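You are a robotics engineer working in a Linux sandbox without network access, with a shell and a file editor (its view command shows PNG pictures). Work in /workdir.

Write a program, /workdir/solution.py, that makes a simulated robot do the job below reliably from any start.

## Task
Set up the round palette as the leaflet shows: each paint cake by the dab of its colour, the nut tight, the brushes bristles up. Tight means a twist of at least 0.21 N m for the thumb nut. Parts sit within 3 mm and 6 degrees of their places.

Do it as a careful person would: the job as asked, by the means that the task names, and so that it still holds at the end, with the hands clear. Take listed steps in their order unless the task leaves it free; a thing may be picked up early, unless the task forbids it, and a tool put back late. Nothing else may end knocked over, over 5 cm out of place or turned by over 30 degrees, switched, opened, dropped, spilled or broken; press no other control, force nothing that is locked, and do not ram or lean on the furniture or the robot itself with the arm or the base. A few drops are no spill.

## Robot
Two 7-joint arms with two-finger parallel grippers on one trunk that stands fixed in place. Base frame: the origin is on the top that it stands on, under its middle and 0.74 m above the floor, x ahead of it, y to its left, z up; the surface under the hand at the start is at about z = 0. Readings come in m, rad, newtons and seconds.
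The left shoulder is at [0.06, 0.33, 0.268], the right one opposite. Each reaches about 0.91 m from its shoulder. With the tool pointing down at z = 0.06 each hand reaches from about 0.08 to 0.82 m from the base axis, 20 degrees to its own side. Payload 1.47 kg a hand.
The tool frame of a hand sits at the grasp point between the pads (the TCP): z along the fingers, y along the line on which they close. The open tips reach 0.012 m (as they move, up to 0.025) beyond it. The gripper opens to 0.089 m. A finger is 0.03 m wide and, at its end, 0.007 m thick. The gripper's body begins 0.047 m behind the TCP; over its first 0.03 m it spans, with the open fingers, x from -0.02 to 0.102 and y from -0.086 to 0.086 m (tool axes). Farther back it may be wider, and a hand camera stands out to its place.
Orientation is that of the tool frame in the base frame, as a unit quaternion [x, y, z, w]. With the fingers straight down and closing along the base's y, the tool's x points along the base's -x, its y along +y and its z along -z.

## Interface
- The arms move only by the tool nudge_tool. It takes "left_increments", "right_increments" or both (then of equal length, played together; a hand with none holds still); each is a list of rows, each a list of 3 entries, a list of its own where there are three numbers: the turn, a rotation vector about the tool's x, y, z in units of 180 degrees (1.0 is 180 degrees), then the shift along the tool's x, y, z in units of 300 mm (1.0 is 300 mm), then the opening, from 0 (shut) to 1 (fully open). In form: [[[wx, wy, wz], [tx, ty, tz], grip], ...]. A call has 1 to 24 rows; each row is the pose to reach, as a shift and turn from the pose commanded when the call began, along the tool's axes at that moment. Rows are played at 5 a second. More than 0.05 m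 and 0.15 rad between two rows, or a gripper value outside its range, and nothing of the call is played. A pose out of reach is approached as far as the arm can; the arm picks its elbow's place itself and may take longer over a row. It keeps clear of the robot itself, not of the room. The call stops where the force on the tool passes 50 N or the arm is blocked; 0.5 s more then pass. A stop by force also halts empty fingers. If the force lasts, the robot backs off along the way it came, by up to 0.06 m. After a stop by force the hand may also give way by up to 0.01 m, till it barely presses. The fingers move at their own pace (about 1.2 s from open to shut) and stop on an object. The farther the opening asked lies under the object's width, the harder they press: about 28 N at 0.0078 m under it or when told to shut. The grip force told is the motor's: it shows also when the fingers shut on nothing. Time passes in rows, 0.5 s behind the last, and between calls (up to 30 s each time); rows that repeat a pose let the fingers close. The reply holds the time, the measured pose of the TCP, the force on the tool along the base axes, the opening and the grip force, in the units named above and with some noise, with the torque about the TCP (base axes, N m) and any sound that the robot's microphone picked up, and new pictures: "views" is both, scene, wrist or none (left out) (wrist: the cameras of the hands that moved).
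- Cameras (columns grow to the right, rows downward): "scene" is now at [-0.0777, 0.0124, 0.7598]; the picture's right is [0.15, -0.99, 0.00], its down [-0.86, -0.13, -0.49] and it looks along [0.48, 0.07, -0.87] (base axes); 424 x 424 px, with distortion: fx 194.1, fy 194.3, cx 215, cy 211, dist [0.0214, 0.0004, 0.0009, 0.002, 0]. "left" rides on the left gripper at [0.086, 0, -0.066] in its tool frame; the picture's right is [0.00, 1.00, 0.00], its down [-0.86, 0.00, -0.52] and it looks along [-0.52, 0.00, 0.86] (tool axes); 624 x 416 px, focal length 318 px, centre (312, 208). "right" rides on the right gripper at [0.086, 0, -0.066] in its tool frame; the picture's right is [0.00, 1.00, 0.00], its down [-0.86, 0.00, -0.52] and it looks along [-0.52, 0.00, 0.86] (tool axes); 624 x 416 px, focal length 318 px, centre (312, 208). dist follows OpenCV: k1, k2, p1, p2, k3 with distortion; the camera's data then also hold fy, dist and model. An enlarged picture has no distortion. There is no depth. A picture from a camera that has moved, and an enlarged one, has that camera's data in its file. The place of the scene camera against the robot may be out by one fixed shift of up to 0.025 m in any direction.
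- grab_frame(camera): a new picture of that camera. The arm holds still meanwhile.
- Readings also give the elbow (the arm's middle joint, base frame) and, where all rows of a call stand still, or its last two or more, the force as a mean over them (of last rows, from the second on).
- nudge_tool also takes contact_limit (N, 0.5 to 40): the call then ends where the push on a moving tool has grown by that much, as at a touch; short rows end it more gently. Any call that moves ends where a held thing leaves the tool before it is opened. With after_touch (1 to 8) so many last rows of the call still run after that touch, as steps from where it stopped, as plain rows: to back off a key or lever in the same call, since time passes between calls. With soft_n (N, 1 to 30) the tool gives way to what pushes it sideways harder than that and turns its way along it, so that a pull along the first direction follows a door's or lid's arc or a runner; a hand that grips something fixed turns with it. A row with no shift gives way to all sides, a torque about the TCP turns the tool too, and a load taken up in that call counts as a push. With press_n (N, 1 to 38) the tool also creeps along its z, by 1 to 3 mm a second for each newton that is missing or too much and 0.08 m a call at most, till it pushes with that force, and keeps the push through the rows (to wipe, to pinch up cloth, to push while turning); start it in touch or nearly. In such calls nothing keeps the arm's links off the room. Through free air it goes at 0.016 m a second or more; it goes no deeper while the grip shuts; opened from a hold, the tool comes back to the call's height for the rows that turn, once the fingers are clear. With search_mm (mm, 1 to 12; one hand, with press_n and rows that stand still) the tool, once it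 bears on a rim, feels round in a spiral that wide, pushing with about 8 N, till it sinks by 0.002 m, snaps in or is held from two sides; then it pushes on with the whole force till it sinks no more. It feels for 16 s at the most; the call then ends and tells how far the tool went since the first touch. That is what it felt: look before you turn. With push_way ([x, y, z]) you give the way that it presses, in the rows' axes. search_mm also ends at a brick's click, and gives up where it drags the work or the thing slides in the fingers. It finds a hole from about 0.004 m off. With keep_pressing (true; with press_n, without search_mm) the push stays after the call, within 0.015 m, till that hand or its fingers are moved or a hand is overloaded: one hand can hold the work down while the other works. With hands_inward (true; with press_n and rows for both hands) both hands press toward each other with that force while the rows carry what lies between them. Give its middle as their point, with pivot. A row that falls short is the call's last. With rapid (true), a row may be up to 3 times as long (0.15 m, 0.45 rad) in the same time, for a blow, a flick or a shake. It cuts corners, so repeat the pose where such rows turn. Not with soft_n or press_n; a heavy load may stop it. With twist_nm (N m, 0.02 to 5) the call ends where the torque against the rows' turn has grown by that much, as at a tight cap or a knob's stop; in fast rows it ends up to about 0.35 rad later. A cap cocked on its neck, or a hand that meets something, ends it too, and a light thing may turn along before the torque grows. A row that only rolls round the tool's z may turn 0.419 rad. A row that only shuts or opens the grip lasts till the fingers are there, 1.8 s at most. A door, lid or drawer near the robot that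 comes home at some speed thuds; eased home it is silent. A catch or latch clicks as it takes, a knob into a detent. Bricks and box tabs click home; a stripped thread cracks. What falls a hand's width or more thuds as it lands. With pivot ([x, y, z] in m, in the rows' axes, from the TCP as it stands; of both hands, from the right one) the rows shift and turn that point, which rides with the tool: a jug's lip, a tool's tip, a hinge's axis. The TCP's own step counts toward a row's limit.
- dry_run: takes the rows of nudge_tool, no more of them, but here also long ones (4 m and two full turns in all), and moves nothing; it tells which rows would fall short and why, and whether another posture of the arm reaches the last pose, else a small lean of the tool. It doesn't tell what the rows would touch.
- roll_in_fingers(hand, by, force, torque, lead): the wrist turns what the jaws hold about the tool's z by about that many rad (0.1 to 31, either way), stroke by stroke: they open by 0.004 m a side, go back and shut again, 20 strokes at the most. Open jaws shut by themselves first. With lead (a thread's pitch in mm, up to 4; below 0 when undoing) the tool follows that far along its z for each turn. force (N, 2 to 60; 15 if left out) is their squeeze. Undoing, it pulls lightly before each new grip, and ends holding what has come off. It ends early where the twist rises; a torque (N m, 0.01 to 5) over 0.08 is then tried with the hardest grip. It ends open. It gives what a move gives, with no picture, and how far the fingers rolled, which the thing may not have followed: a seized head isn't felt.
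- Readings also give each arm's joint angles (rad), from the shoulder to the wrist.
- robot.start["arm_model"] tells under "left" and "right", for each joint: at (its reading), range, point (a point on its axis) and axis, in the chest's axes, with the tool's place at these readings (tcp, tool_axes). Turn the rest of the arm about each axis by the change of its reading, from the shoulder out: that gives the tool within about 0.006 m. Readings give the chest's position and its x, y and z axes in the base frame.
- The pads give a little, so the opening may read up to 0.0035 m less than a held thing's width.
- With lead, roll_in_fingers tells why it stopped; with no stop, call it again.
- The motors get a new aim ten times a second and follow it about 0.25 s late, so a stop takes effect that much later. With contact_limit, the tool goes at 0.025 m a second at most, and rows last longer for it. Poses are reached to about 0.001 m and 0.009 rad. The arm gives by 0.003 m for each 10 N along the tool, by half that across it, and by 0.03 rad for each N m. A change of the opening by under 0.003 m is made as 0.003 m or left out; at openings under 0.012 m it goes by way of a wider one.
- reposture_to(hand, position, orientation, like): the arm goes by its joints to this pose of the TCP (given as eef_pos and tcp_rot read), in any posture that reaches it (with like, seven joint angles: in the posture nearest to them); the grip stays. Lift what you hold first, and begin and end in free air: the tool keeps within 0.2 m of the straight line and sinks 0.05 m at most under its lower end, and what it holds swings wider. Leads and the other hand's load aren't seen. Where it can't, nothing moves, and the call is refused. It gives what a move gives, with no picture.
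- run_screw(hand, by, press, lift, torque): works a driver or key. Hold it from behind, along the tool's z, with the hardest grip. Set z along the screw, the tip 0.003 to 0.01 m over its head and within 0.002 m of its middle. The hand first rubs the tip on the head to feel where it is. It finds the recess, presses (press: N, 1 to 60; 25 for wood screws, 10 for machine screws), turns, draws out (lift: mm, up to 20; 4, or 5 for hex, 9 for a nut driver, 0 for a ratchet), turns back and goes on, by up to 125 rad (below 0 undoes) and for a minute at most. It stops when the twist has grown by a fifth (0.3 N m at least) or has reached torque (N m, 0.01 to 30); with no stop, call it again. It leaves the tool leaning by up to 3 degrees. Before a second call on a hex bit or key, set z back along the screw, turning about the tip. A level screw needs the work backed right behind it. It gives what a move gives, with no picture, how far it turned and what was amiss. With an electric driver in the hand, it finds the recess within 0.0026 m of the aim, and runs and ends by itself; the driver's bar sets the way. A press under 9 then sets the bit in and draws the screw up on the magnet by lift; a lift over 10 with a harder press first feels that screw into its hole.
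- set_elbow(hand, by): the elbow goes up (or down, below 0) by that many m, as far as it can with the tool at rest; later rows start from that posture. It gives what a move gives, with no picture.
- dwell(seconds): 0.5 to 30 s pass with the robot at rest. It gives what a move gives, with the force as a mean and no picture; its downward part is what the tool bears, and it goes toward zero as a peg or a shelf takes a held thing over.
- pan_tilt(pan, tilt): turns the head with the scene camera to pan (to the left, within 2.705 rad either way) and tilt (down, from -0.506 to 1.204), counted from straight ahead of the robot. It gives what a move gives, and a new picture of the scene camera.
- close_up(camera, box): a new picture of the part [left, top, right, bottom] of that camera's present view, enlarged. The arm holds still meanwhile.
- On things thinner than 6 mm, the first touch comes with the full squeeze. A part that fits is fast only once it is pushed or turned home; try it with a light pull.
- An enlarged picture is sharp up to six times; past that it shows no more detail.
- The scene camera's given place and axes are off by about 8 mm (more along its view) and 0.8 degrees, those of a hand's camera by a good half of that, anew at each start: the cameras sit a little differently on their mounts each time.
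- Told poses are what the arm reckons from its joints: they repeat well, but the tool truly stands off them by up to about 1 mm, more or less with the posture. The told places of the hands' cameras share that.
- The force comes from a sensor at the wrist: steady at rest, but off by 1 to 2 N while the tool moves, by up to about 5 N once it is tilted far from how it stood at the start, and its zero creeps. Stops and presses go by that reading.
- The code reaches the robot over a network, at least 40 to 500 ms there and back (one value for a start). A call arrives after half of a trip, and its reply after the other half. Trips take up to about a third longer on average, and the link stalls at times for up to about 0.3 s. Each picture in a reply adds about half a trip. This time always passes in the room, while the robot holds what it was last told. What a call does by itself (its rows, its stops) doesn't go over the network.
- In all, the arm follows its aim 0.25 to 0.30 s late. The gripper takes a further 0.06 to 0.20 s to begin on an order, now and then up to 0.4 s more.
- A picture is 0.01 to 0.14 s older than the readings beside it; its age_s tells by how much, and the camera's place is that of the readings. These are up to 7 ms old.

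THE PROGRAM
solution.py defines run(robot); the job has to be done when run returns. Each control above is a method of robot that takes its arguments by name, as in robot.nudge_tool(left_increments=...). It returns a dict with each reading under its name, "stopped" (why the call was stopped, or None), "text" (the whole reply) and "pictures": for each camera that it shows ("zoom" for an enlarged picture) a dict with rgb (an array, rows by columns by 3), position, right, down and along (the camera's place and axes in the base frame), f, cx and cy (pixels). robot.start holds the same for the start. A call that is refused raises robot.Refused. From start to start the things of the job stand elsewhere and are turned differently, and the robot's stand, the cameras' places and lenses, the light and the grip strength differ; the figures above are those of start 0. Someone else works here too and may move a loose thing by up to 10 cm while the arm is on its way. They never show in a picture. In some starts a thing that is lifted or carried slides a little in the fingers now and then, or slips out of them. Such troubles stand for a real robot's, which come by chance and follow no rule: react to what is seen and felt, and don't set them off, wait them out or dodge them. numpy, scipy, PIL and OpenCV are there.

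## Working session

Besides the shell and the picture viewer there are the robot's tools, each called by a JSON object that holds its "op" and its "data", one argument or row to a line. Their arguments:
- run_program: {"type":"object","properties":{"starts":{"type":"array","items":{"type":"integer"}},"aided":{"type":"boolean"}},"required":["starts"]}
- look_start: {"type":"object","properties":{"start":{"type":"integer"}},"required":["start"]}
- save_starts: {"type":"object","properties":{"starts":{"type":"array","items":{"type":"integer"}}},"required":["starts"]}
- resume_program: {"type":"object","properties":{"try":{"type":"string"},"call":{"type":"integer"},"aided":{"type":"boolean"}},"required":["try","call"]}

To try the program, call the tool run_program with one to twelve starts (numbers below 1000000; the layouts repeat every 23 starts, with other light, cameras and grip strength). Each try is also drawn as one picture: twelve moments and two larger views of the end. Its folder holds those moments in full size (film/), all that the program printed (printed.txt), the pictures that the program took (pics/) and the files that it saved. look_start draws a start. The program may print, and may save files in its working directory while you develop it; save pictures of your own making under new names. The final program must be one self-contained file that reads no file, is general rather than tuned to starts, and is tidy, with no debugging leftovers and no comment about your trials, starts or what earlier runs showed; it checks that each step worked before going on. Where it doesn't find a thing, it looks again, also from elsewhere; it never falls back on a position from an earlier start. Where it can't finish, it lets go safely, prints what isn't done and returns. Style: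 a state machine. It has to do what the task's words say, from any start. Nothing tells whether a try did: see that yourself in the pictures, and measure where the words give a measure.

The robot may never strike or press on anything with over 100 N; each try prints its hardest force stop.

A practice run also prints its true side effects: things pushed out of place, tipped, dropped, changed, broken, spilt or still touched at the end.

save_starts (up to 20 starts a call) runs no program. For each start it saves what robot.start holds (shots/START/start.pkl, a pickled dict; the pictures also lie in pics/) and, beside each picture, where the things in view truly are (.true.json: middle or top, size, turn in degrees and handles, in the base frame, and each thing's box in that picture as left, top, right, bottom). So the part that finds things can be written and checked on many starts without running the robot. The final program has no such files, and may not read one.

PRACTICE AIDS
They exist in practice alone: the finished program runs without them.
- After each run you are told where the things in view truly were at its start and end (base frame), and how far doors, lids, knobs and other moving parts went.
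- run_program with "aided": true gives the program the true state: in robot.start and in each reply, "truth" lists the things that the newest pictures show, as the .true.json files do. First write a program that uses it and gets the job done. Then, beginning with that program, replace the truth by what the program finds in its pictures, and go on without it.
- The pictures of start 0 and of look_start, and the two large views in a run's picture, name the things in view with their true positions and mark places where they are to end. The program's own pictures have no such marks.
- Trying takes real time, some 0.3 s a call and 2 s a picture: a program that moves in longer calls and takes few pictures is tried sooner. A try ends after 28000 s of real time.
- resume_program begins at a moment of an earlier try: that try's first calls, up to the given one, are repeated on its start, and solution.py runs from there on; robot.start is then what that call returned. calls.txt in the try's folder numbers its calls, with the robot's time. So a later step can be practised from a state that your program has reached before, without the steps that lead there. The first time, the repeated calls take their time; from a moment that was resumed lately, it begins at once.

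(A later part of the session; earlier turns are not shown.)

```bash
cd /workdir; cat src/p5_fit.py src/p6a_find.py
```

```text
# ---------------------------------------------------------------------------------------------
# Fitting outlines to pictures
#
# An outline is an array (n, 4, 3): for each sample of an edge its point, its tangent and the
# normals of the two faces that meet there.
# ---------------------------------------------------------------------------------------------

EDGE_CONTRAST = 6.0
ON_A_LEVEL = (0.01, 0.01, 0.00005, 0.0005, 0.0005, 0.2)      # slack of a thing that stands flat
ROUGHLY_FLAT = (0.01, 0.01, 0.01, 0.02, 0.02, 0.2)
IN_A_HOLE = (0.01, 0.01, 0.00005, 0.02, 0.02, 0.2)
ANY_WAY = (0.005, 0.005, 0.005, 0.15, 0.15, 0.15)
CAMERA_SLACK = np.array([0.004, 0.004, 0.004, 0.01, 0.01, 0.01])


def edge_samples(points, tangents, face, other_face):
    return np.stack(np.broadcast_arrays(points, unit(tangents), face, other_face), 1)


def oval_edge(half_axes, count, centre, face=None, wall=False):
    """A round edge: on a face, on a wall, or where the two meet."""
    outward = heading(round_trip(count) + np.pi / count)
    scale = np.append(np.broadcast_to(half_axes, 2), 0)
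    return edge_samples(centre + outward * scale, np.cross(UP, outward) * scale,
                        outward if face is None else face, outward if wall else face)


def square_edge(half_side, count, level, face, wall=False):
    outward = np.repeat(heading(round_trip(4)), count, 0)
    along = np.cross(UP, outward)
    shares = np.tile(np.linspace(-1, 1, count + 2)[1:-1], 4)[:, None]
    return edge_samples((outward + along * shares) * half_side + level * UP, along,
                        face, outward if wall else face)


def flank_edges(radius, levels, eye):
    """The two lines where a cylinder's wall turns away from the eye."""
    spread = np.arccos(min(radius / norm(eye[:2]), 1))
    outward = heading(np.arctan2(eye[1], eye[0]) + np.repeat([-spread, spread], len(levels)))
    points = outward * radius + np.outer(np.tile(levels, 2), UP)
    return edge_samples(points, UP, unit(eye - points), unit(eye - points))


def rounded_edges(kind, eye):
    """Where the rounded rims of a cylinder turn away from the eye."""
    outward = np.tile(heading(round_trip(48)), (2, 1))
    face = np.outer(np.repeat([1, -1], 48), UP)
    cores = outward * (kind.radius - kind.rounding) + face * (kind.height / 2 - kind.rounding)
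    sight = unit(eye - cores)
    on_wall, on_face = (np.sum(sight * normal, 1, keepdims=True) for normal in (outward, face))
    points = cores + kind.rounding * unit(np.abs(on_face) * outward + np.abs(on_wall) * face)
    return edge_samples(points, np.cross(UP, outward), sight, sight)[(on_wall * on_face)[:, 0] < 0]


def brush_end(eye):
    """The stretch of the handle's blunt end that stands out against the background."""
    foot = -BRUSH.height / 2 * UP
    near = unit(eye * [1, 1, 0]) * np.sign(eye[2] - foot[2])
    rim = oval_edge(BRUSH_END_RADIUS, 16, foot, unit(eye - foot))
    return rim[rim[:, 0] @ near > 0.5 * BRUSH_END_RADIUS]


def placed(pose, outline):
    result = outline @ pose[:3, :3].T
    result[:, 0] += pose[:3, 3]
    return result


def face_outline(kind, side=1):
    """The edges of a part's upper (1) or lower (-1) face."""
    face, level = side * UP, side * kind.height / 2 + (side < 0) * kind.boss
    if kind.square:
        holes = [oval_edge(PLATE_HOLE_RADIUS, 8, hole + level * UP, face) for hole in PLATE_HOLES]
        return np.concatenate([square_edge(kind.radius, 10, level, face, wall=True),
                               square_edge(PLATE_SQUARE_HALF, 2, level, face), *holes])
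    rim = oval_edge(kind.radius, 36, level * UP, face, wall=True)
    return np.concatenate([rim, oval_edge(SLEEVE_BORE, 24, level * UP, face)]) if kind is SLEEVE else rim


def part_outline(kind, eye):
    """All edges of a part that an eye at that place in its frame may see."""
    foot = -kind.height / 2
    if kind is BRUSH:
        bands = [oval_edge(kind.radius, 16, (foot + level) * UP, wall=True)
                 for level in (BRUSH_HANDLE, BRUSH_FERRULE)]
        return np.concatenate([flank_edges(kind.radius, foot + np.linspace(BRUSH_TAPER, BRUSH_HANDLE + 0.008, 24), eye),
                               brush_end(eye), *bands])
    faces = [rounded_edges(kind, eye)] if kind.rounding else [face_outline(kind, 1), face_outline(kind, -1)]
    if kind.boss and eye[2] < 0.2 * norm(eye):
        faces += [oval_edge(NUT_BOSS_RADIUS, 20, foot * UP, -UP, wall=True), oval_edge(NUT_BORE, 16, foot * UP, -UP)]
    if not kind.square and norm(eye[:2]) > 0.25 * abs(eye[2]):
        faces.append(flank_edges(kind.radius, np.arange(foot + kind.boss + 0.003, -foot - 0.002, 0.003), eye))
    return np.concatenate(faces)


def dish_outline(eye=None):
    dab = oval_edge(DAB_HALF_AXES, 16, np.array([DAB_RING, 0, DAB_LEVEL]), UP)
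    return np.concatenate([oval_edge(DISH_RADIUS - 0.0005, 72, (DISH_FLOOR - 0.001) * UP, UP),
                           *[placed(turn, dab) for turn in yawed(round_trip(len(DAB_ORDER)))]])


@dataclass
class Trace:
    """The edges that one view shows near an outline."""
    view: View
    points: np.ndarray      # the outline's samples that the view can show, in the thing's frame
    pixels: np.ndarray      # the nearest edge to each
    normals: np.ndarray
    sharp: np.ndarray       # whether there is an edge at all
    share: float            # of the samples that face the camera, those that it can show

    def misfit(self, pose):
        return np.sum((self.view.pixels(apply(pose, self.points)) - self.pixels) * self.normals, 1)


def trace(view, outline_for, pose, reach, solids):
    """Looks across each sample of the outline for the strongest edge within reach (m)."""
    outline = outline_for(apply(inverse(pose), view.eye[None])[0])
    points, tangents, *faces = placed(pose, outline).transpose(1, 0, 2)
    facing = np.max([np.sum(face * unit(view.eye - points), 1) for face in faces], 0) > 0.1
    shown = facing & view.shows(points, solids)
    if not shown.any():
        return None
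    points, pixels = points[shown], view.pixels(points[shown])
    along = unit(view.pixels(points + 1e-4 * tangents[shown]) - pixels)
    normals = along[:, ::-1] * [1, -1]
    span = max(reach * view.scale(points).mean(), 2)
    offsets = np.arange(-np.ceil(span) - 1.5, np.ceil(span) + 2, 0.5)
    strips = (pixels[:, None, None] + offsets[:, None, None] * normals[:, None, None]
              + np.array([-1, 0, 1])[:, None] * along[:, None, None])
    profiles = view.sample(strips.reshape(len(points), -1, 2)).reshape(len(points), -1, 3, 3).mean(2)
    slopes, offsets = norm(profiles[:, 4:] - profiles[:, :-4]) / 2, offsets[2:-2]
    before, here, after = slopes[:, :-2], slopes[:, 1:-1], slopes[:, 2:]
    peaks = np.where((here >= before) & (here >= after), here, 0)
    best = (np.sqrt(peaks) * np.exp(-0.5 * (offsets[1:-1] / span) ** 2)).argmax(1)
    rows = np.arange(len(points)), best
    fine = 0.25 * (after - before)[rows] / np.maximum((2 * here - before - after)[rows], 1e-3)
    found = pixels + (offsets[1:-1][best] + np.clip(fine, -0.25, 0.25))[:, None] * normals
    return Trace(view, outline[shown, 0], found, normals, peaks[rows] > EDGE_CONTRAST,
                 shown.sum() / facing.sum())


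@dataclass
class Fit:
    pose: np.ndarray
    support: float      # share of the shown samples that lie on an edge
    shown: float        # share of the outline that the best view shows


def fit(views, outline_for, guess, slack, reach, solids=(), axes=np.eye(4), calibrate=False):
    """Moves a pose until its outline lies on the edges in the views.

    slack tells how far the guess may be out, in shift and turn along the given axes. With
    calibrate, the error of the camera on its mount is fitted too.
    """
    pivot = frame(guess[:3, 3], turn_of(axes))
    arm, slack = views[0].arm, np.array(slack)
    state = np.zeros(6)
    if calibrate:
        state = np.r_[state, np.r_[arm.camera_error[:3, 3], turn_of(arm.camera_error)] / CAMERA_SLACK]

    def pose_at(state):
        if calibrate:
            arm.camera_error = frame(*(state[6:] * CAMERA_SLACK).reshape(2, 3))
        return pivot @ frame(*(state[:6] * slack).reshape(2, 3)) @ inverse(pivot) @ guess

    def residuals(state):
        pose = pose_at(state)
        misfits = np.concatenate([each.misfit(pose)[each.sharp] for each in traces])
        return np.r_[2 * misfits / np.sqrt(1 + (misfits / tolerance) ** 2), state]

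    for shrink in (1, 0.5, 0.25, 0):
        traces = [each for view in views if (each := trace(view, outline_for, pose_at(state), reach * shrink, solids))]
        if not traces:
            return Fit(guess, 0.0, 0.0)
        tolerance = 0.8 + 0.5 * reach * shrink * views[0].scale(guess[:3, 3])
        state = least_squares(residuals, state, max_nfev=6).x
    pose = pose_at(state)
    near = [each.sharp & (np.abs(each.misfit(pose)) < 0.9 + 0.0002 * each.view.scale(pose[:3, 3])) for each in traces]
    return Fit(pose, np.concatenate(near).mean(), max(each.share for each in traces))


def edge_field(colours):
    """Direction of the edges in a map, as cosine and sine of twice their angle."""
    smooth = cv2.GaussianBlur(colours, (0, 0), 0.8)
    across, down = (cv2.Sobel(smooth, -1, *order) / 8 for order in ((1, 0), (0, 1)))
    strength = (across ** 2 + down ** 2).sum(-1) + EDGE_CONTRAST ** 2
    return (across ** 2 - down ** 2).sum(-1) / strength, (2 * across * down).sum(-1) / strength


def matches(view, outline, poses, centre, reach, cell=PLAN_CELL, least=0.45):
    """Where a flat outline, in one of the poses about the origin, shows near centre; best first."""
    level = placed(poses[0], outline)[0, 0, 2]
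    margin = norm(outline[:, 0, :2]).max()
    points, colours = view.plan(centre, reach + margin, level, cell)
    field = edge_field(colours)
    half = int(margin / cell) + 2
    scores = []
    for pose in poses:
        samples = placed(pose, outline)
        columns, rows = np.rint(samples[:, 0, :2] / cell).astype(int).T + half
        doubled = 2 * np.arctan2(samples[:, 1, 1], samples[:, 1, 0])
        kernels = np.zeros((2, 2 * half + 1, 2 * half + 1), np.float32)
        np.add.at(kernels, (slice(None), rows, columns), -np.array([np.cos(doubled), np.sin(doubled)]) / len(outline))
        scores.append(sum(cv2.filter2D(part, -1, kernel) for part, kernel in zip(field, kernels)))
    best, turn = np.max(scores, 0), np.argmax(scores, 0)
    peaks = np.argwhere((best > least) & (best == ndimage.maximum_filter(best, half)))
    peaks = sorted((tuple(peak) for peak in peaks), key=lambda peak: -best[peak])
    return [moved(poses[turn[peak]], points[peak] * [1, 1, 0]) for peak in peaks
            if norm(points[peak][:2] - centre[:2]) < reach and view.shows(points[peak][None])[0]]

# ---------------------------------------------------------------------------------------------
# Finding the kit
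# ---------------------------------------------------------------------------------------------

LACQUER_REDNESS = 0.72


def colour_gap(colours, name, shading=0.35):
    """How unlike the named colour these are; light and shade count less than tint."""
    logs = np.log(np.maximum(colours, 0) + 20) - np.log(np.add(COLOURS[name], 20))
    shade = logs.mean(-1, keepdims=True)
    return np.hypot(norm(logs - shade), shading * shade[..., 0])


def looks_of(colour):
    return colour, *SHEENS.get(colour, ())


def find_dish(view):
    """The dish's pose, with its x axis toward the first dab, if the view shows it."""
    turns = np.radians(np.arange(360))
    slots = np.arange(360)[:, None] + np.arange(len(DAB_ORDER)) * 360 // len(DAB_ORDER)
    for pose in matches(view, dish_outline()[:72], np.eye(4)[None], view.middle, view.eye[2], 0.003, 0.35)[:4]:
        ring = pose[:3, 3] + heading(turns) * DAB_RING + DAB_LEVEL * UP
        colours, shown = view.colours(ring), view.shows(ring)
        likeness = np.array([shown * (colour_gap(colours, "white") - colour_gap(colours, name))
                             for name in DAB_ORDER]).T
        scores = ndimage.uniform_filter1d(likeness[slots % 360, np.arange(len(DAB_ORDER))].mean(1), 9, mode="wrap")
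        if scores.max() > 0.1:
            found = fit([view], dish_outline, pose @ yawed(turns[scores.argmax()]), ROUGHLY_FLAT, 0.006)
            if found.support > 0.6 and found.shown > 0.35:
                return levelled(found.pose, 0)
    return None


@dataclass(eq=False)
class Sighting:
    pose: np.ndarray
    colour: str
    merit: float


def outline_of(kind):
    return lambda eye: part_outline(kind, eye)


def resting(kind, level=0.0):
    """The poses, about the origin, in which a part stands upright on that level."""
    turns = np.radians(np.arange(0, 90, 9)) if kind.square else np.zeros(1)
    return moved(yawed(turns), (level + kind.height / 2) * UP)


def lying(level, bearing):
    """The pose, about the origin, of a part that lies with its axis on that level."""
    return moved(yawed(bearing) @ frame(turn=(0, np.pi / 2, 0)), level * UP)


def redness(colours):
    return tint_of(colours)[..., 0]


def shows_ferrule(view, pose, solids):
    """Whether the lacquer of a brush at pose ends where it should, as far as the view tells."""
    spots = apply(pose, np.outer(BRUSH_HANDLE - BRUSH.height / 2 + np.array([0.004, 0.006, 0.008]), UP))
    spots += unit(np.cross(pose[:3, 2], np.cross(view.eye - spots, pose[:3, 2]))) * BRUSH.radius
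    return not (view.shows(spots, solids) & (redness(view.colours(spots)) > LACQUER_REDNESS)).all()


def colour_of(view, kind, pose, solids=()):
    """The name of the colour that a part of this kind shows at pose, and how far off it is."""
    spots, normals = skin_of(kind)
    face_up = abs(pose[2, 2]) > 0.7 and kind is not BRUSH
    chosen = norm(spots[:, :2]) < 0.55 * kind.radius if face_up else normals[:, 2] == 0
    spots, normals = apply(pose, spots[chosen]), unit(normals[chosen]) @ pose[:3, :3].T
    facing = np.sum(normals * unit(view.eye - spots), 1)
    spots = spots[(facing > 0.6 * facing.max()) & view.shows(spots, solids)]
    if len(spots) < 3 or kind is BRUSH and not shows_ferrule(view, pose, solids):
        return None, np.inf
    colour = np.median(view.colours(spots), 0)
    gaps = {name: min(colour_gap(colour, look) for look in looks_of(name))
            for name in (*kind.colours, "mat", *(["white"] if kind is CAKE else []))}
    name = min(gaps, key=gaps.get)
    return (name, gaps[name]) if name in kind.colours else (None, np.inf)


def inspect(view, kind, guess):
    """The part of this kind that the view shows at about that pose, if there is one."""
    found = fit([view], outline_of(kind), guess, ON_A_LEVEL, 0.003)
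    colour, gap = colour_of(view, kind, found.pose)
    merit = min(found.support + kind.mirror, 1) * found.shown ** 0.3 - 0.6 * gap
    return Sighting(found.pose, colour, merit) if merit > 0.6 and found.shown > 0.55 else None


def streaks(points, mask, least):
    """The patches of a map that are that long at least: (middle, bearing, length, width)."""
    contours = cv2.findContours(mask.astype(np.uint8), cv2.RETR_EXTERNAL, cv2.CHAIN_APPROX_NONE)[0]
    cell = points[0, 1, 0] - points[0, 0, 0]
    for contour in contours:
        middle, sides, angle = cv2.minAreaRect(contour)
        if max(sides) * cell >= least:
            yield (points[0, 0] * [1, 1, 0] + np.append(middle, 0) * cell,
                   np.radians(angle + 90 * (sides[1] > sides[0])), max(sides) * cell, min(sides) * cell)


def brush_guesses(view, centre, reach):
    """Poses in which a brush may lie on a rest: streaks of red with wood beside them."""
    points, colours = view.plan(centre, reach + BRUSH.height, BRUSH_ON_REST)
    red = redness(cv2.blur(colours, (3, 3))) > LACQUER_REDNESS
    for middle, bearing, length, width in streaks(points, red, 0.06):
        for way in (bearing, bearing + np.pi) if width < 0.02 and length < 0.125 else ():
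            pose = moved(lying(BRUSH_ON_REST, way),
                         middle + heading(way) * (length / 2 + BRUSH.height / 2 - BRUSH_HANDLE))
            beside = apply(pose, np.array([(0, side, along) for side in (-0.012, 0.012) for along in (-0.01, 0, 0.01)]))
            wooden = tint_of(view.colours(beside)) @ [1, -1] > 0.2
            if wooden.sum() >= 2 and norm(pose[:2, 3] - centre[:2]) < reach:
                yield pose


def overlap(kind, pose, other):
    """Whether two poses are too near each other to be those of two parts."""
    return solid_of(kind, other).distance(pose[:3, 3]) < (0.016 if kind is BRUSH else kind.radius / 2)


def distinct(kind, found):
    """The surest sighting of each part, the surest first."""
    kept = []
    for sighting in sorted(filter(None, found), key=lambda sighting: -sighting.merit):
        if not any(overlap(kind, sighting.pose, other.pose) for other in kept):
            kept.append(sighting)
    return kept


def sightings(view, kind, centre, reach):
    """The parts of this kind that stand within reach of centre, the surest first."""
    if kind is BRUSH:
        guesses = brush_guesses(view, centre, reach)
    else:
        guesses = matches(view, face_outline(kind), resting(kind), centre, reach)
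        guesses = [guess for guess in guesses if colour_of(view, kind, guess)[1] < 0.5]
    return distinct(kind, [inspect(view, kind, guess) for guess in guesses])


def chart_mat(views, centre):
    """A map of the table: (its points, where it was seen, where the mat lies bare)."""
    seen = bare = False
    for view in views:
        points, colours = view.plan(centre, 0.85, 0, 0.005)
        shown = view.shows(points)
        seen = seen | shown
        bare = bare | shown & (norm(tint_of(colours) - tint_of(MAT_COLOUR)) < 0.08) & (colours[..., 1] > 60)
    patches = ndimage.label(ndimage.binary_opening(bare))[0]
    return points, seen, patches == 1 + np.bincount(patches.ravel())[1:].argmax()


def backdrop(points, bare, dish):
    """Solids for the leaflet behind the dish, the wall and the corners of the table before it."""
    xs, ys = points[0, :, 0], points[:, 0, 1]
    limit = dish[0, 3] + 0.34
    depths = np.where(bare & (xs < limit), xs, dish[0, 3] + DISH_RADIUS).max(1)
    runs = ndimage.label((depths < limit - 0.03) & (np.abs(ys - dish[1, 3]) < 0.4))[0]
    if not runs.any():
        raise Setback("the leaflet is not to be seen")
    along = runs == 1 + np.bincount(runs)[1:].argmax()
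    middle = ys[along].mean()
    slope, front = stats.siegelslopes(depths[along], ys[along] - middle)
    foot = moved(yawed(-np.arctan(slope)), (front, middle, 0))
    length = LEAFLET_HEIGHT / np.cos(LEAFLET_LEAN)
    half_width = max(LEAFLET_WIDTH, np.ptp(ys[along])) / 2 + 0.005
    return [Solid(foot @ frame(turn=(0, LEAFLET_LEAN, 0)) @ frame((0.08, 0, length / 2)), (0.08, half_width), length / 2),
            Solid(frame((front + LEAFLET_DEPTH + 0.5, middle, 0)), (0.5, 2), 1.5),
            *[Solid(frame((front + 0.25, middle + side, 0)), (0.2, 0.52), LEAFLET_HEIGHT) for side in (-1, 1)]]


def clutter(points, seen, bare, known):
    """Solids for whatever else lies on the mat."""
    hull = cv2.convexHull(np.argwhere(bare)[:, ::-1].astype(np.int32))
    table = cv2.fillConvexPoly(np.zeros(bare.shape, np.uint8), hull, 1)
    unexplained = ndimage.binary_erosion(table, iterations=4) & seen & ~bare
    unexplained[unexplained] = nearest(known, points[unexplained] + 0.004 * UP) > 0.008
    unexplained = ndimage.binary_opening(unexplained, np.ones((5, 5)))
    return [Solid(moved(yawed(bearing), middle), (length / 2, width / 2), CLUTTER_HEIGHT)
            for middle, bearing, length, width in streaks(points, unexplained, 0.08)]


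def rest_under(brush):
    """The piece of a rest that carries a brush in that pose."""
    middle = brush[:3, 3] + brush[:3, 2] * (np.mean(REST_SPAN) - BRUSH.height / 2)
    pose = moved(yawed(bearing_of(brush)), middle * [1, 1, 0])
    return Solid(pose, (np.ptp(REST_SPAN) / 2, REST_HALF_WIDTH), REST_TOP)
```

```bash
cd /workdir; cat src/p6b_seek.py src/p7_eyes.py src/p8_grip.py
```

```text
# ---------------------------------------------------------------------------------------------
# Finding a part that may lie any way up
# ---------------------------------------------------------------------------------------------

HINT_LEVEL, HINT_CELL = 0.015, 0.003


def redraw(view, colour, known, alike):
    """The view with 1 where it shows that colour and -1 where it does not.

    It has 0 where a known solid may be in the way, or where the colour is that of an alike one.
    """
    smooth = cv2.blur(view.image, (3, 3))

    def gap(names, shading):
        return np.min([colour_gap(smooth, name, shading) for name in names], 0)

    def free_of(solids):
        pixels = np.stack(np.meshgrid(*(np.arange(1.5, size, 4) for size in view.size)), -1)
        return cv2.resize(view.shows(view.on_level(pixels, 0), solids).astype(np.float32), view.size)

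    looks = looks_of(colour)
    coloured = (gap(looks, 0.3) < 0.33) & (gap(looks, 0.05) < gap(("mat", "white"), 0.05))
    redrawn = copy(view)
    redrawn.image = cv2.GaussianBlur(np.where(coloured, free_of(alike), -free_of(known)), (0, 0), 1.2)
    return redrawn


def patches(redrawn, kind):
    """The middles of the patches in a redrawn view that may be a part of this kind, best first."""
    points, values = redrawn.plan(redrawn.middle, 1.3 * redrawn.eye[2], HINT_LEVEL, HINT_CELL)
    size = 0.6 * max(kind.radius, 0.012) / HINT_CELL
    near, around = (ndimage.gaussian_filter(np.maximum(values, 0), spread) for spread in (size, 3 * size))
    contrast = near - 1.3 * around
    peaks = (contrast > 0.12) & (contrast == ndimage.maximum_filter(contrast, int(4 * size)))
    return points[peaks][np.argsort(-contrast[peaks])]


def coverage(redrawn_views, kind, poses):
    """For each pose: the area of right less that of wrong colour that a part covers, and their sum.

    The areas are told in mean silhouettes. A pose that sinks into the table is marked down.
    """
    spots, normals = skin_of(kind)
    shares = normals * 2 / norm(normals).sum() / len(redrawn_views)
    spots, shares = apply(poses, spots), shares @ np.swapaxes(poses[:, :3, :3], 1, 2)
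    values = np.hstack([np.abs(np.sum(shares * unit(view.eye - spots), -1)) * view.colours(spots)
                        for view in redrawn_views])
    sunk = np.maximum(-spots[..., 2].min(1) - 0.001, 0)
    return values.sum(1) - 100 * sunk, np.abs(values).sum(1)


def covering_poses(redrawn_views, kind, hint):
    """The poses in which a part best covers the patch that the first view shows at hint."""
    chance = np.random.default_rng(0)
    spots, first = skin_of(kind)[0], redrawn_views[0]
    middle = frame(np.mean(kind.span) * UP)
    anchors = [first.on_level(first.pixels(hint), level) for level in 0.11 * chance.random(3000) ** 2]
    poses = (frame(anchors, Rotation.random(len(anchors), chance).as_rotvec())
             @ frame(-chance.choice(spots, len(anchors))))
    poses = poses[np.argsort(-coverage(redrawn_views, kind, poses)[0])[:24]]
    lever = np.ptp(spots, axis=0).max() / 2
    for spread in np.geomspace(0.006, 0.0007, 14):
        shifts, turns = chance.normal(0, spread, (2, 24, 3)) * (np.arange(24) > 0)[:, None]
        trials = poses[:, None] @ middle @ frame(shifts, turns / lever) @ inverse(middle)
        scores = coverage(redrawn_views, kind, trials.reshape(-1, 4, 4))[0].reshape(len(poses), -1)
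        poses = trials[np.arange(len(poses)), scores.argmax(1)]
    return poses[np.argsort(-scores.max(1))]


def locate(views, redrawn_views, part, hint, solids):
    """The likeliest sighting of a part at the patch that the first of the views shows at hint."""
    kind = part.kind
    middle = frame(np.mean(kind.span) * UP)
    guesses = covering_poses(redrawn_views, kind, hint)[:16:2]
    if not kind.reversible:
        guesses = np.concatenate([guesses, guesses @ middle @ OVERTURNED @ inverse(middle)])
    fits = [fit(views, outline_of(kind), guess, ANY_WAY, 0.003, solids) for guess in guesses]
    poses = np.array([each.pose for each in fits])
    balance, area = coverage(redrawn_views, kind, poses)
    merits = np.array([each.support + kind.mirror for each in fits]) * np.clip(1.8 * balance / (area + 0.25), 0, 1)
    # The plain top of a nut fits its underside as well, so the underside is given the edge.
    best = np.argmax(merits - 0.1 * (kind is NUT) * poses[:, 2, 2])
    return Sighting(poses[best], part.colour, merits[best])


# ---------------------------------------------------------------------------------------------
# Looking
# ---------------------------------------------------------------------------------------------

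IN_HAND = (0.004, 0.0007, 0.004, 0.01, 0.12, 0.02)      # slack between the pads, in tool axes
IN_HAND_UNTURNED = (0.004, 0.0007, 0.004, 0.01, 0.003, 0.02)
SLIDES = [frame((x, 0, z), (0, turn, 0)) for turn in (0, 0.2, -0.2)
          for x in (0, 0.006, -0.006) for z in (0, 0.006, -0.004)]
CALIBRATION_VIEWS = ((0.42, LOOKING_DOWN), (0.24, LOOKING_DOWN), (0.22, 0.15), (0.26, 0.9), (0.22, -0.15))


class Eyes:
    """Takes the hand cameras to where they see what is asked for, and keeps the room up to date."""

    def __init__(self, link, room):
        self.link, self.room = link, room

    def snap(self, arm):
        picture = self.link.call("grab_frame", camera=arm.side)["pictures"][arm.side]
        body = [arm.column, arm.shape(arm.joints[None])[1][0], self.room.other(arm).balls(), MAST]
        return View(arm, picture, np.vstack(body))

    def look_at(self, arm, target, distance, pitch=LOOKING_DOWN, earlier=(), sides=()):
        """A view of target from about that distance and pitch, unlike the earlier views.

        If sides are given, the camera should stand in one of these directions from the target.
        """
        self.room.make_way_for(arm)
        yaws, pitches, scales = (grid.ravel() for grid in np.meshgrid(
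            round_trip(10), np.array([-0.45, -0.15, 0.15, LOOKING_DOWN, 0.9]), np.array([1, 1.35])))
        poses = yawed(yaws) @ FINGERS_DOWN @ frame(turn=np.outer(pitches, [0, 1, 0]))
        sights = apply(poses @ CAMERA_MOUNT, np.array([[0, -0.15 * distance, distance]]))[:, 0]
        eyes = (poses @ CAMERA_MOUNT)[:, :3, 3]
        poses = moved(poses, target - eyes - (sights - eyes) * scales[:, None])
        eyes = (poses @ CAMERA_MOUNT)[:, :3, 3]
        costs = 1.5 * np.abs(pitches - pitch) + 2 * (scales - 1)
        if len(sides):
            costs += 6 * (1 - (unit(eyes - target) @ np.transpose(sides)).max(1))
        for view in earlier:
            costs += 2 * np.maximum(1 - norm(turn_of(inverse(view.tool) @ poses)) / 1.6, 0)
        blockers = np.vstack([arm.column, self.room.other(arm).balls(), MAST]) + [0, 0, 0, 0.015]
        sightlines = target + np.linspace(0.15, 1, 30)[:, None, None] * (eyes - target)
        solids = [solid for solid in self.room.uprights() if solid not in UNSURVEYED]
        costs += 3 * shadowed(target, eyes, blockers) + 3 * (nearest(solids, sightlines).min(0) < 0.008)
        self.room.travel_to_any(arm, poses, costs)
        return self.snap(arm)

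    def screens(self, view, without=None):
        """What may hide something from the view, besides the robot."""
        arm = view.arm
        load = [solid_of(arm.load.kind, view.tool @ arm.hold)] if arm.load else []
        return self.room.uprights(without) + self.room.wells() + load

    # -- the table and the dish ---------------------------------------------------------------

    def spot_dish(self, views):
        """Places the dish where the latest view that shows it has it. Returns whether one does."""
        pose = next((pose for pose in map(find_dish, reversed(views)) if pose is not None), None)
        if pose is not None:
            self.room.place_dish(pose)
        return pose is not None

    def chart(self, views):
        """Charts the mat and the fixtures behind it. Returns the map of the table."""
        room = self.room
        points, seen, bare = chart_mat(views, room.dish[:3, 3] * [1, 0, 0])
        room.fixtures = backdrop(points, bare, room.dish)
        room.mat = cv2.convexHull(points[bare][:, :2].astype(np.float32))
        return points, seen, bare

    def calibrate(self, arm):
        """Fits the camera's error on its mount to views of the dish. Returns the widest of them."""
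        room = self.room
        for _ in range(3):
            arm.camera_error, views = np.eye(4), []
            for distance, pitch in CALIBRATION_VIEWS:
                views.append(self.look_at(arm, room.dish[:3, 3] + DISH_FLOOR * UP, distance, pitch, views))
            if self.spot_dish(views):
                rough = fit(views, dish_outline, room.dish, ON_A_LEVEL, 0.012, calibrate=True)
                found = fit(views, dish_outline, rough.pose, ON_A_LEVEL, 0.003, calibrate=True)
                if found.support > 0.7:
                    room.place_dish(levelled(found.pose, 0))
                    return views[0]
        raise Setback(f"the {arm.side} camera's views of the dish do not agree")

    def sight_dish(self, view):
        """The dish's pose by a view, if that shows it about where it stood."""
        solids = self.screens(view)
        found = fit([view], dish_outline, self.room.dish, ON_A_LEVEL, 0.004, solids)
        dabs = apply(found.pose, SPOKES * DAB_RING + DAB_LEVEL * UP)
        gaps = np.array([colour_gap(colour, name) for colour, name in zip(view.colours(dabs), DAB_ORDER)])
        gaps = gaps[view.shows(dabs, solids)]
        if len(gaps) < 2 or np.median(gaps) > 0.3 or found.support < 0.6:
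            return None
        return levelled(found.pose, 0)

    def follow_dish(self, view):
        """Corrects the dish's pose by a view. Returns whether that shows it where it stood."""
        pose = self.sight_dish(view)
        if pose is not None:
            self.room.place_dish(pose)
        return pose is not None

    def view_dish(self, arm, pitch=LOOKING_DOWN, earlier=(), sides=()):
        """A view of the dish, by which its pose is corrected; it is sought if it has moved."""
        views = list(earlier)
        for distance in (0.27, 0.42, 0.42):
            view = self.look_at(arm, self.room.dish[:3, 3] + 0.04 * UP, distance, pitch, views, sides)
            if self.follow_dish(view) or self.spot_dish([view]) and self.follow_dish(view):
                return view
            views.append(view)
        raise Setback("the dish is not to be seen")

    def seat_of(self, view, part, slot):
        """The part's pose in the dish's frame if the view shows it in that slot, else None."""
        kind, dish, solids = slot.kind, self.room.dish, self.room.solids(part)
        found = fit([view], outline_of(kind), dish @ slot.pose,
                    IN_A_HOLE if kind is BRUSH else ON_A_LEVEL, 0.003, solids)
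        seat = inverse(dish) @ found.pose
        seated = (found.support + kind.mirror > 0.6 and found.shown > 0.3 and slot.holds(seat)
                  and (kind is SLEEVE or colour_of(view, kind, found.pose, solids)[0] == slot.colour))
        return seat if seated else None

    # -- the load -----------------------------------------------------------------------------

    def measure_hold(self, view, side_view=None):
        """Finds how the load sits in the fingers, from the hand's own view and one from aside."""
        arm, kind, best = view.arm, view.arm.load.kind, None
        views = [view.between_fingers()] + ([side_view] if side_view else [])
        slack = IN_HAND_UNTURNED if kind is BRUSH and not side_view else IN_HAND
        for slide in SLIDES:
            found = fit(views, outline_of(kind), view.tool @ slide @ arm.hold, slack, 0.003, axes=view.tool)
            if best is None or found.support > best.support + 0.06:
                best = found
            if best.support > 0.82:
                break
        if best.support + kind.mirror < 0.6:
            raise Setback(f"the {arm.load} is not to be made out in the fingers")
        arm.hold = inverse(view.tool) @ best.pose

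    def view_from_aside(self, arm):
        """A view of the load's lower end by the other hand, if that can get there."""
        held = arm.pose @ arm.hold
        target = held[:3, 3] - held[:3, 2] * arm.load.kind.height / 2
        try:
            view = self.look_at(self.room.other(arm), target, 0.25, -0.15,
                                sides=np.outer([1, -1], arm.pose[:3, 1]))
        except NoWay:
            view = None
        self.room.make_way_for(arm)
        return view

    # -- the loose parts ----------------------------------------------------------------------

    def recall(self, views, part):
        """What is left of a part's last sighting after these views."""
        if not part.merit:
            return None
        filling = balls_of(part.kind, part.pose)[:, :3]
        clear = [view for view in views if view.shows(filling, self.room.uprights(part)).mean() > 0.9]
        if not clear:
            return Sighting(part.pose, part.colour, min(part.merit, 0.8))
        again = distinct(part.kind, [inspect(view, part.kind, part.pose) for view in clear])
        return next((sighting for sighting in again if sighting.colour == part.colour), None)

    def notice(self, views, reach, centre=None):
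        """Updates the loose parts by what the views show near centre, or near their middles."""
        room = self.room
        for kind in KINDS:
            loose = [part for part in room.loose() if part.kind is kind]
            upset = {part.colour for part in loose if part.upset}
            rests = [part.rest for part in room.parts if part.rest and kind is not BRUSH]
            found = distinct(kind, [
                sighting for view in views if loose
                for sighting in sightings(view, kind, view.middle if centre is None else centre, reach)
                if room.is_on_mat(sighting.pose[:3, 3]) and nearest(rests, sighting.pose[:3, 3]) > 0])
            for colour in dict.fromkeys(part.colour for part in loose):
                alike = [part for part in loose if part.colour == colour]
                recalled = [self.recall(views, part) for part in alike]
                if colour in upset:
                    for part, sighting in zip(alike, recalled):
                        room.note(part, sighting)
                else:
                    pool = [sighting for sighting in found if sighting.colour == colour] + recalled
                    for part, sighting in allotment(alike, distinct(kind, pool)[:len(alike)]):
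                        room.note(part, sighting)

    def seek(self, view, part, tried):
        """Looks closely at the patches of a lost part's colour in a view, until it is found.

        tried lists the places that have been looked at in vain.
        """
        room = self.room
        known = room.uprights()
        alike = room.fixtures + [solid_of(other.kind, other.pose, 0.002) for other in room.parts if other.merit
                                 and colour_gap(COLOURS[other.colour], part.colour) < 0.5]
        wide = redraw(view, part.colour, known, alike)
        hints = [hint for hint in patches(wide, part.kind) if room.mat_margin(hint) > -0.02
                 and all(norm(hint - place) > 0.02 for place in tried)][:6]
        guesses = [locate([view], [wide], part, hint, known) for hint in hints]
        for guess in distinct(part.kind, [guess for guess in guesses if guess.merit > 0.45])[:3]:
            hint, close = hints[guesses.index(guess)], []
            tried.append(hint)
            middle = view.on_level(view.pixels(guess.pose[:3, 3]), HINT_LEVEL)
            for _ in range(3):
                close.append(self.look_at(view.arm, middle, 0.2, 0.15, close))
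            redrawn = [redraw(each, part.colour, known, alike) for each in close]
            found = locate([view, *close], [wide, *redrawn], part, hint, known)
            if found.merit > 0.65:
                part.upset = True
                room.note(part, found)
                return


def allotment(parts, found):
    """Pairs each of these like parts with the sighting that is nearest to it, or with None."""
    gaps = [[1.0 if part.pose is None else norm(part.pose[:3, 3] - sighting.pose[:3, 3])
             for sighting in found] for part in parts]
    chosen = dict(zip(*linear_sum_assignment(np.reshape(gaps, (len(parts), len(found))))))
    return [(part, found[chosen[row]] if row in chosen else None) for row, part in enumerate(parts)]



# ---------------------------------------------------------------------------------------------
# Choosing a grip
# ---------------------------------------------------------------------------------------------

FINGER_PLAY, RELEASE_PLAY, SQUEEZE = 0.014, 0.009, 0.010


def hold_for(kind, grip):
    """The pose of a part in the frame of the tool that grips it so."""
    tool = FINGERS_DOWN @ frame(turn=(0, grip.pitch, 0))
    across = np.copysign(grip.depth - FINGER_HALF_WIDTH * np.cos(grip.pitch), grip.pitch)
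    level = grip.level - kind.height / 2 + FINGER_HALF_WIDTH * np.sin(abs(grip.pitch))
    return inverse(moved(tool, np.array([across, 0, level]) - fingertip(2 * kind.radius) * tool[:3, 2]))


def fitting_holds(kind):
    """The holds in which a part can be put into its slot, with their costs; cheapest first."""
    return [(grip.cost, hold_for(kind, grip)) for grip in sorted(kind.grips, key=lambda grip: grip.cost)]


def spare_holds(kind):
    """Holds from all round, with their costs, for a part that has to be turned or freed first."""
    tip, middle = fingertip(2 * kind.radius), np.mean(kind.span)
    levels = np.linspace(-0.06, 0.04, 6) if kind is BRUSH else [middle]
    holds = [(0.01 / depth + 100 * abs(aside) + 20 * abs(level),
              frame((aside, 0, tip - depth), (0, pitch, 0)) @ frame(-level * UP))
             for pitch in round_trip(16) for level in levels for depth in (0.008, 0.0045)
             for aside in ((0,) if kind is BRUSH else (0, 0.008, -0.008))]
    return sorted(holds, key=lambda pair: pair[0])


def spins(kind, either_way_up=False):
    """Turns that leave a part as it is."""
    turns = yawed(round_trip(4 if kind.square else 18))
    return np.concatenate([turns, turns @ OVERTURNED]) if either_way_up and kind.reversible else turns


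def lift_for(kind, pose):
    """How far a part at pose has to rise before it may be carried."""
    balls = balls_of(kind, pose)
    return max(CRUISE - (balls[:, 2] - balls[:, 3]).min(), 0.04)


def pick_ways(room, part, arm, hold):
    """The ways to take a part from where it lies, so that it sits in the fingers at hold."""
    kind, pose = part.kind, part.pose
    if abs(pose[2, 2]) < 0.995 and not kind.square:
        pose = matched(kind, pose, lying(0, bearing_of(pose)))
    tools = pose @ spins(kind, True) @ inverse(hold)
    skew = 0.45 if kind.square or abs(pose[2, 2]) > 0.75 else 0.1
    tools = tools[(np.abs(tools[:, 2, 1]) < skew) & (tools[:, 2, 2] < -0.6)]
    return room.descents(arm, tools, lift_for(kind, pose), 2 * kind.radius + FINGER_PLAY, part)


def place_ways(room, part, slot, arm, hold):
    """The ways to bring a part that sits in the fingers at hold to its slot."""
    tools = room.dish @ slot.pose @ spins(part.kind, True) @ inverse(hold)
    return room.descents(arm, tools[tools[:, 2, 2] < 0], slot.rise, 2 * part.kind.radius + RELEASE_PLAY, part)


def lay_ways(room, part, arm, hold):
    """The ways to lay a part that sits in the fingers at hold on a free spot, upright if it can be."""
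    kind, spots = part.kind, room.free_spots(arm, part)
    opening = 2 * kind.radius + RELEASE_PLAY
    choices = [(0, resting(kind)[::3])] if kind is not BRUSH else []
    choices += [(5, lying(kind.radius, round_trip(6)))] if not kind.square else []
    for cost, poses in choices:
        tools = (poses[:, None] @ spins(kind, True) @ inverse(hold)).reshape(-1, 4, 4)
        fingers = carried(tools, finger_balls(opening))
        falls = np.maximum((fingers[..., 3] - fingers[..., 2]).max(1), 0)
        usable = (np.abs(tools[:, 2, 1]) < 0.1) & (tools[:, 2, 2] < -0.45) & (falls < 0.008)
        if usable.any():
            tools = moved(tools[usable], spots[:, None] + falls[usable, None] * UP).reshape(-1, 4, 4)
            ways = room.descents(arm, tools, CRUISE, opening, part)
            for way in ways:
                way.cost += cost + 300 * falls[usable].min()
            if ways:
                return ways
    return []


def choose_grip(room, part, holds, ways_on, habit):
    """The best (arm, hold, ways to pick) for which ways_on(arm, hold) knows how to go on, or None."""
    best, best_cost = None, np.inf
    for hold_cost, hold in holds:
        for arm in room.arms:
            cost = hold_cost + 0.3 * (arm is not habit)
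            picks = pick_ways(room, part, arm, hold) if cost < best_cost else []
            onward = ways_on(arm, hold) if picks and cost + picks[0].cost < best_cost else []
            if onward and cost + picks[0].cost + onward[0].cost < best_cost:
                best, best_cost = (arm, hold, picks), cost + picks[0].cost + onward[0].cost
    return best
```

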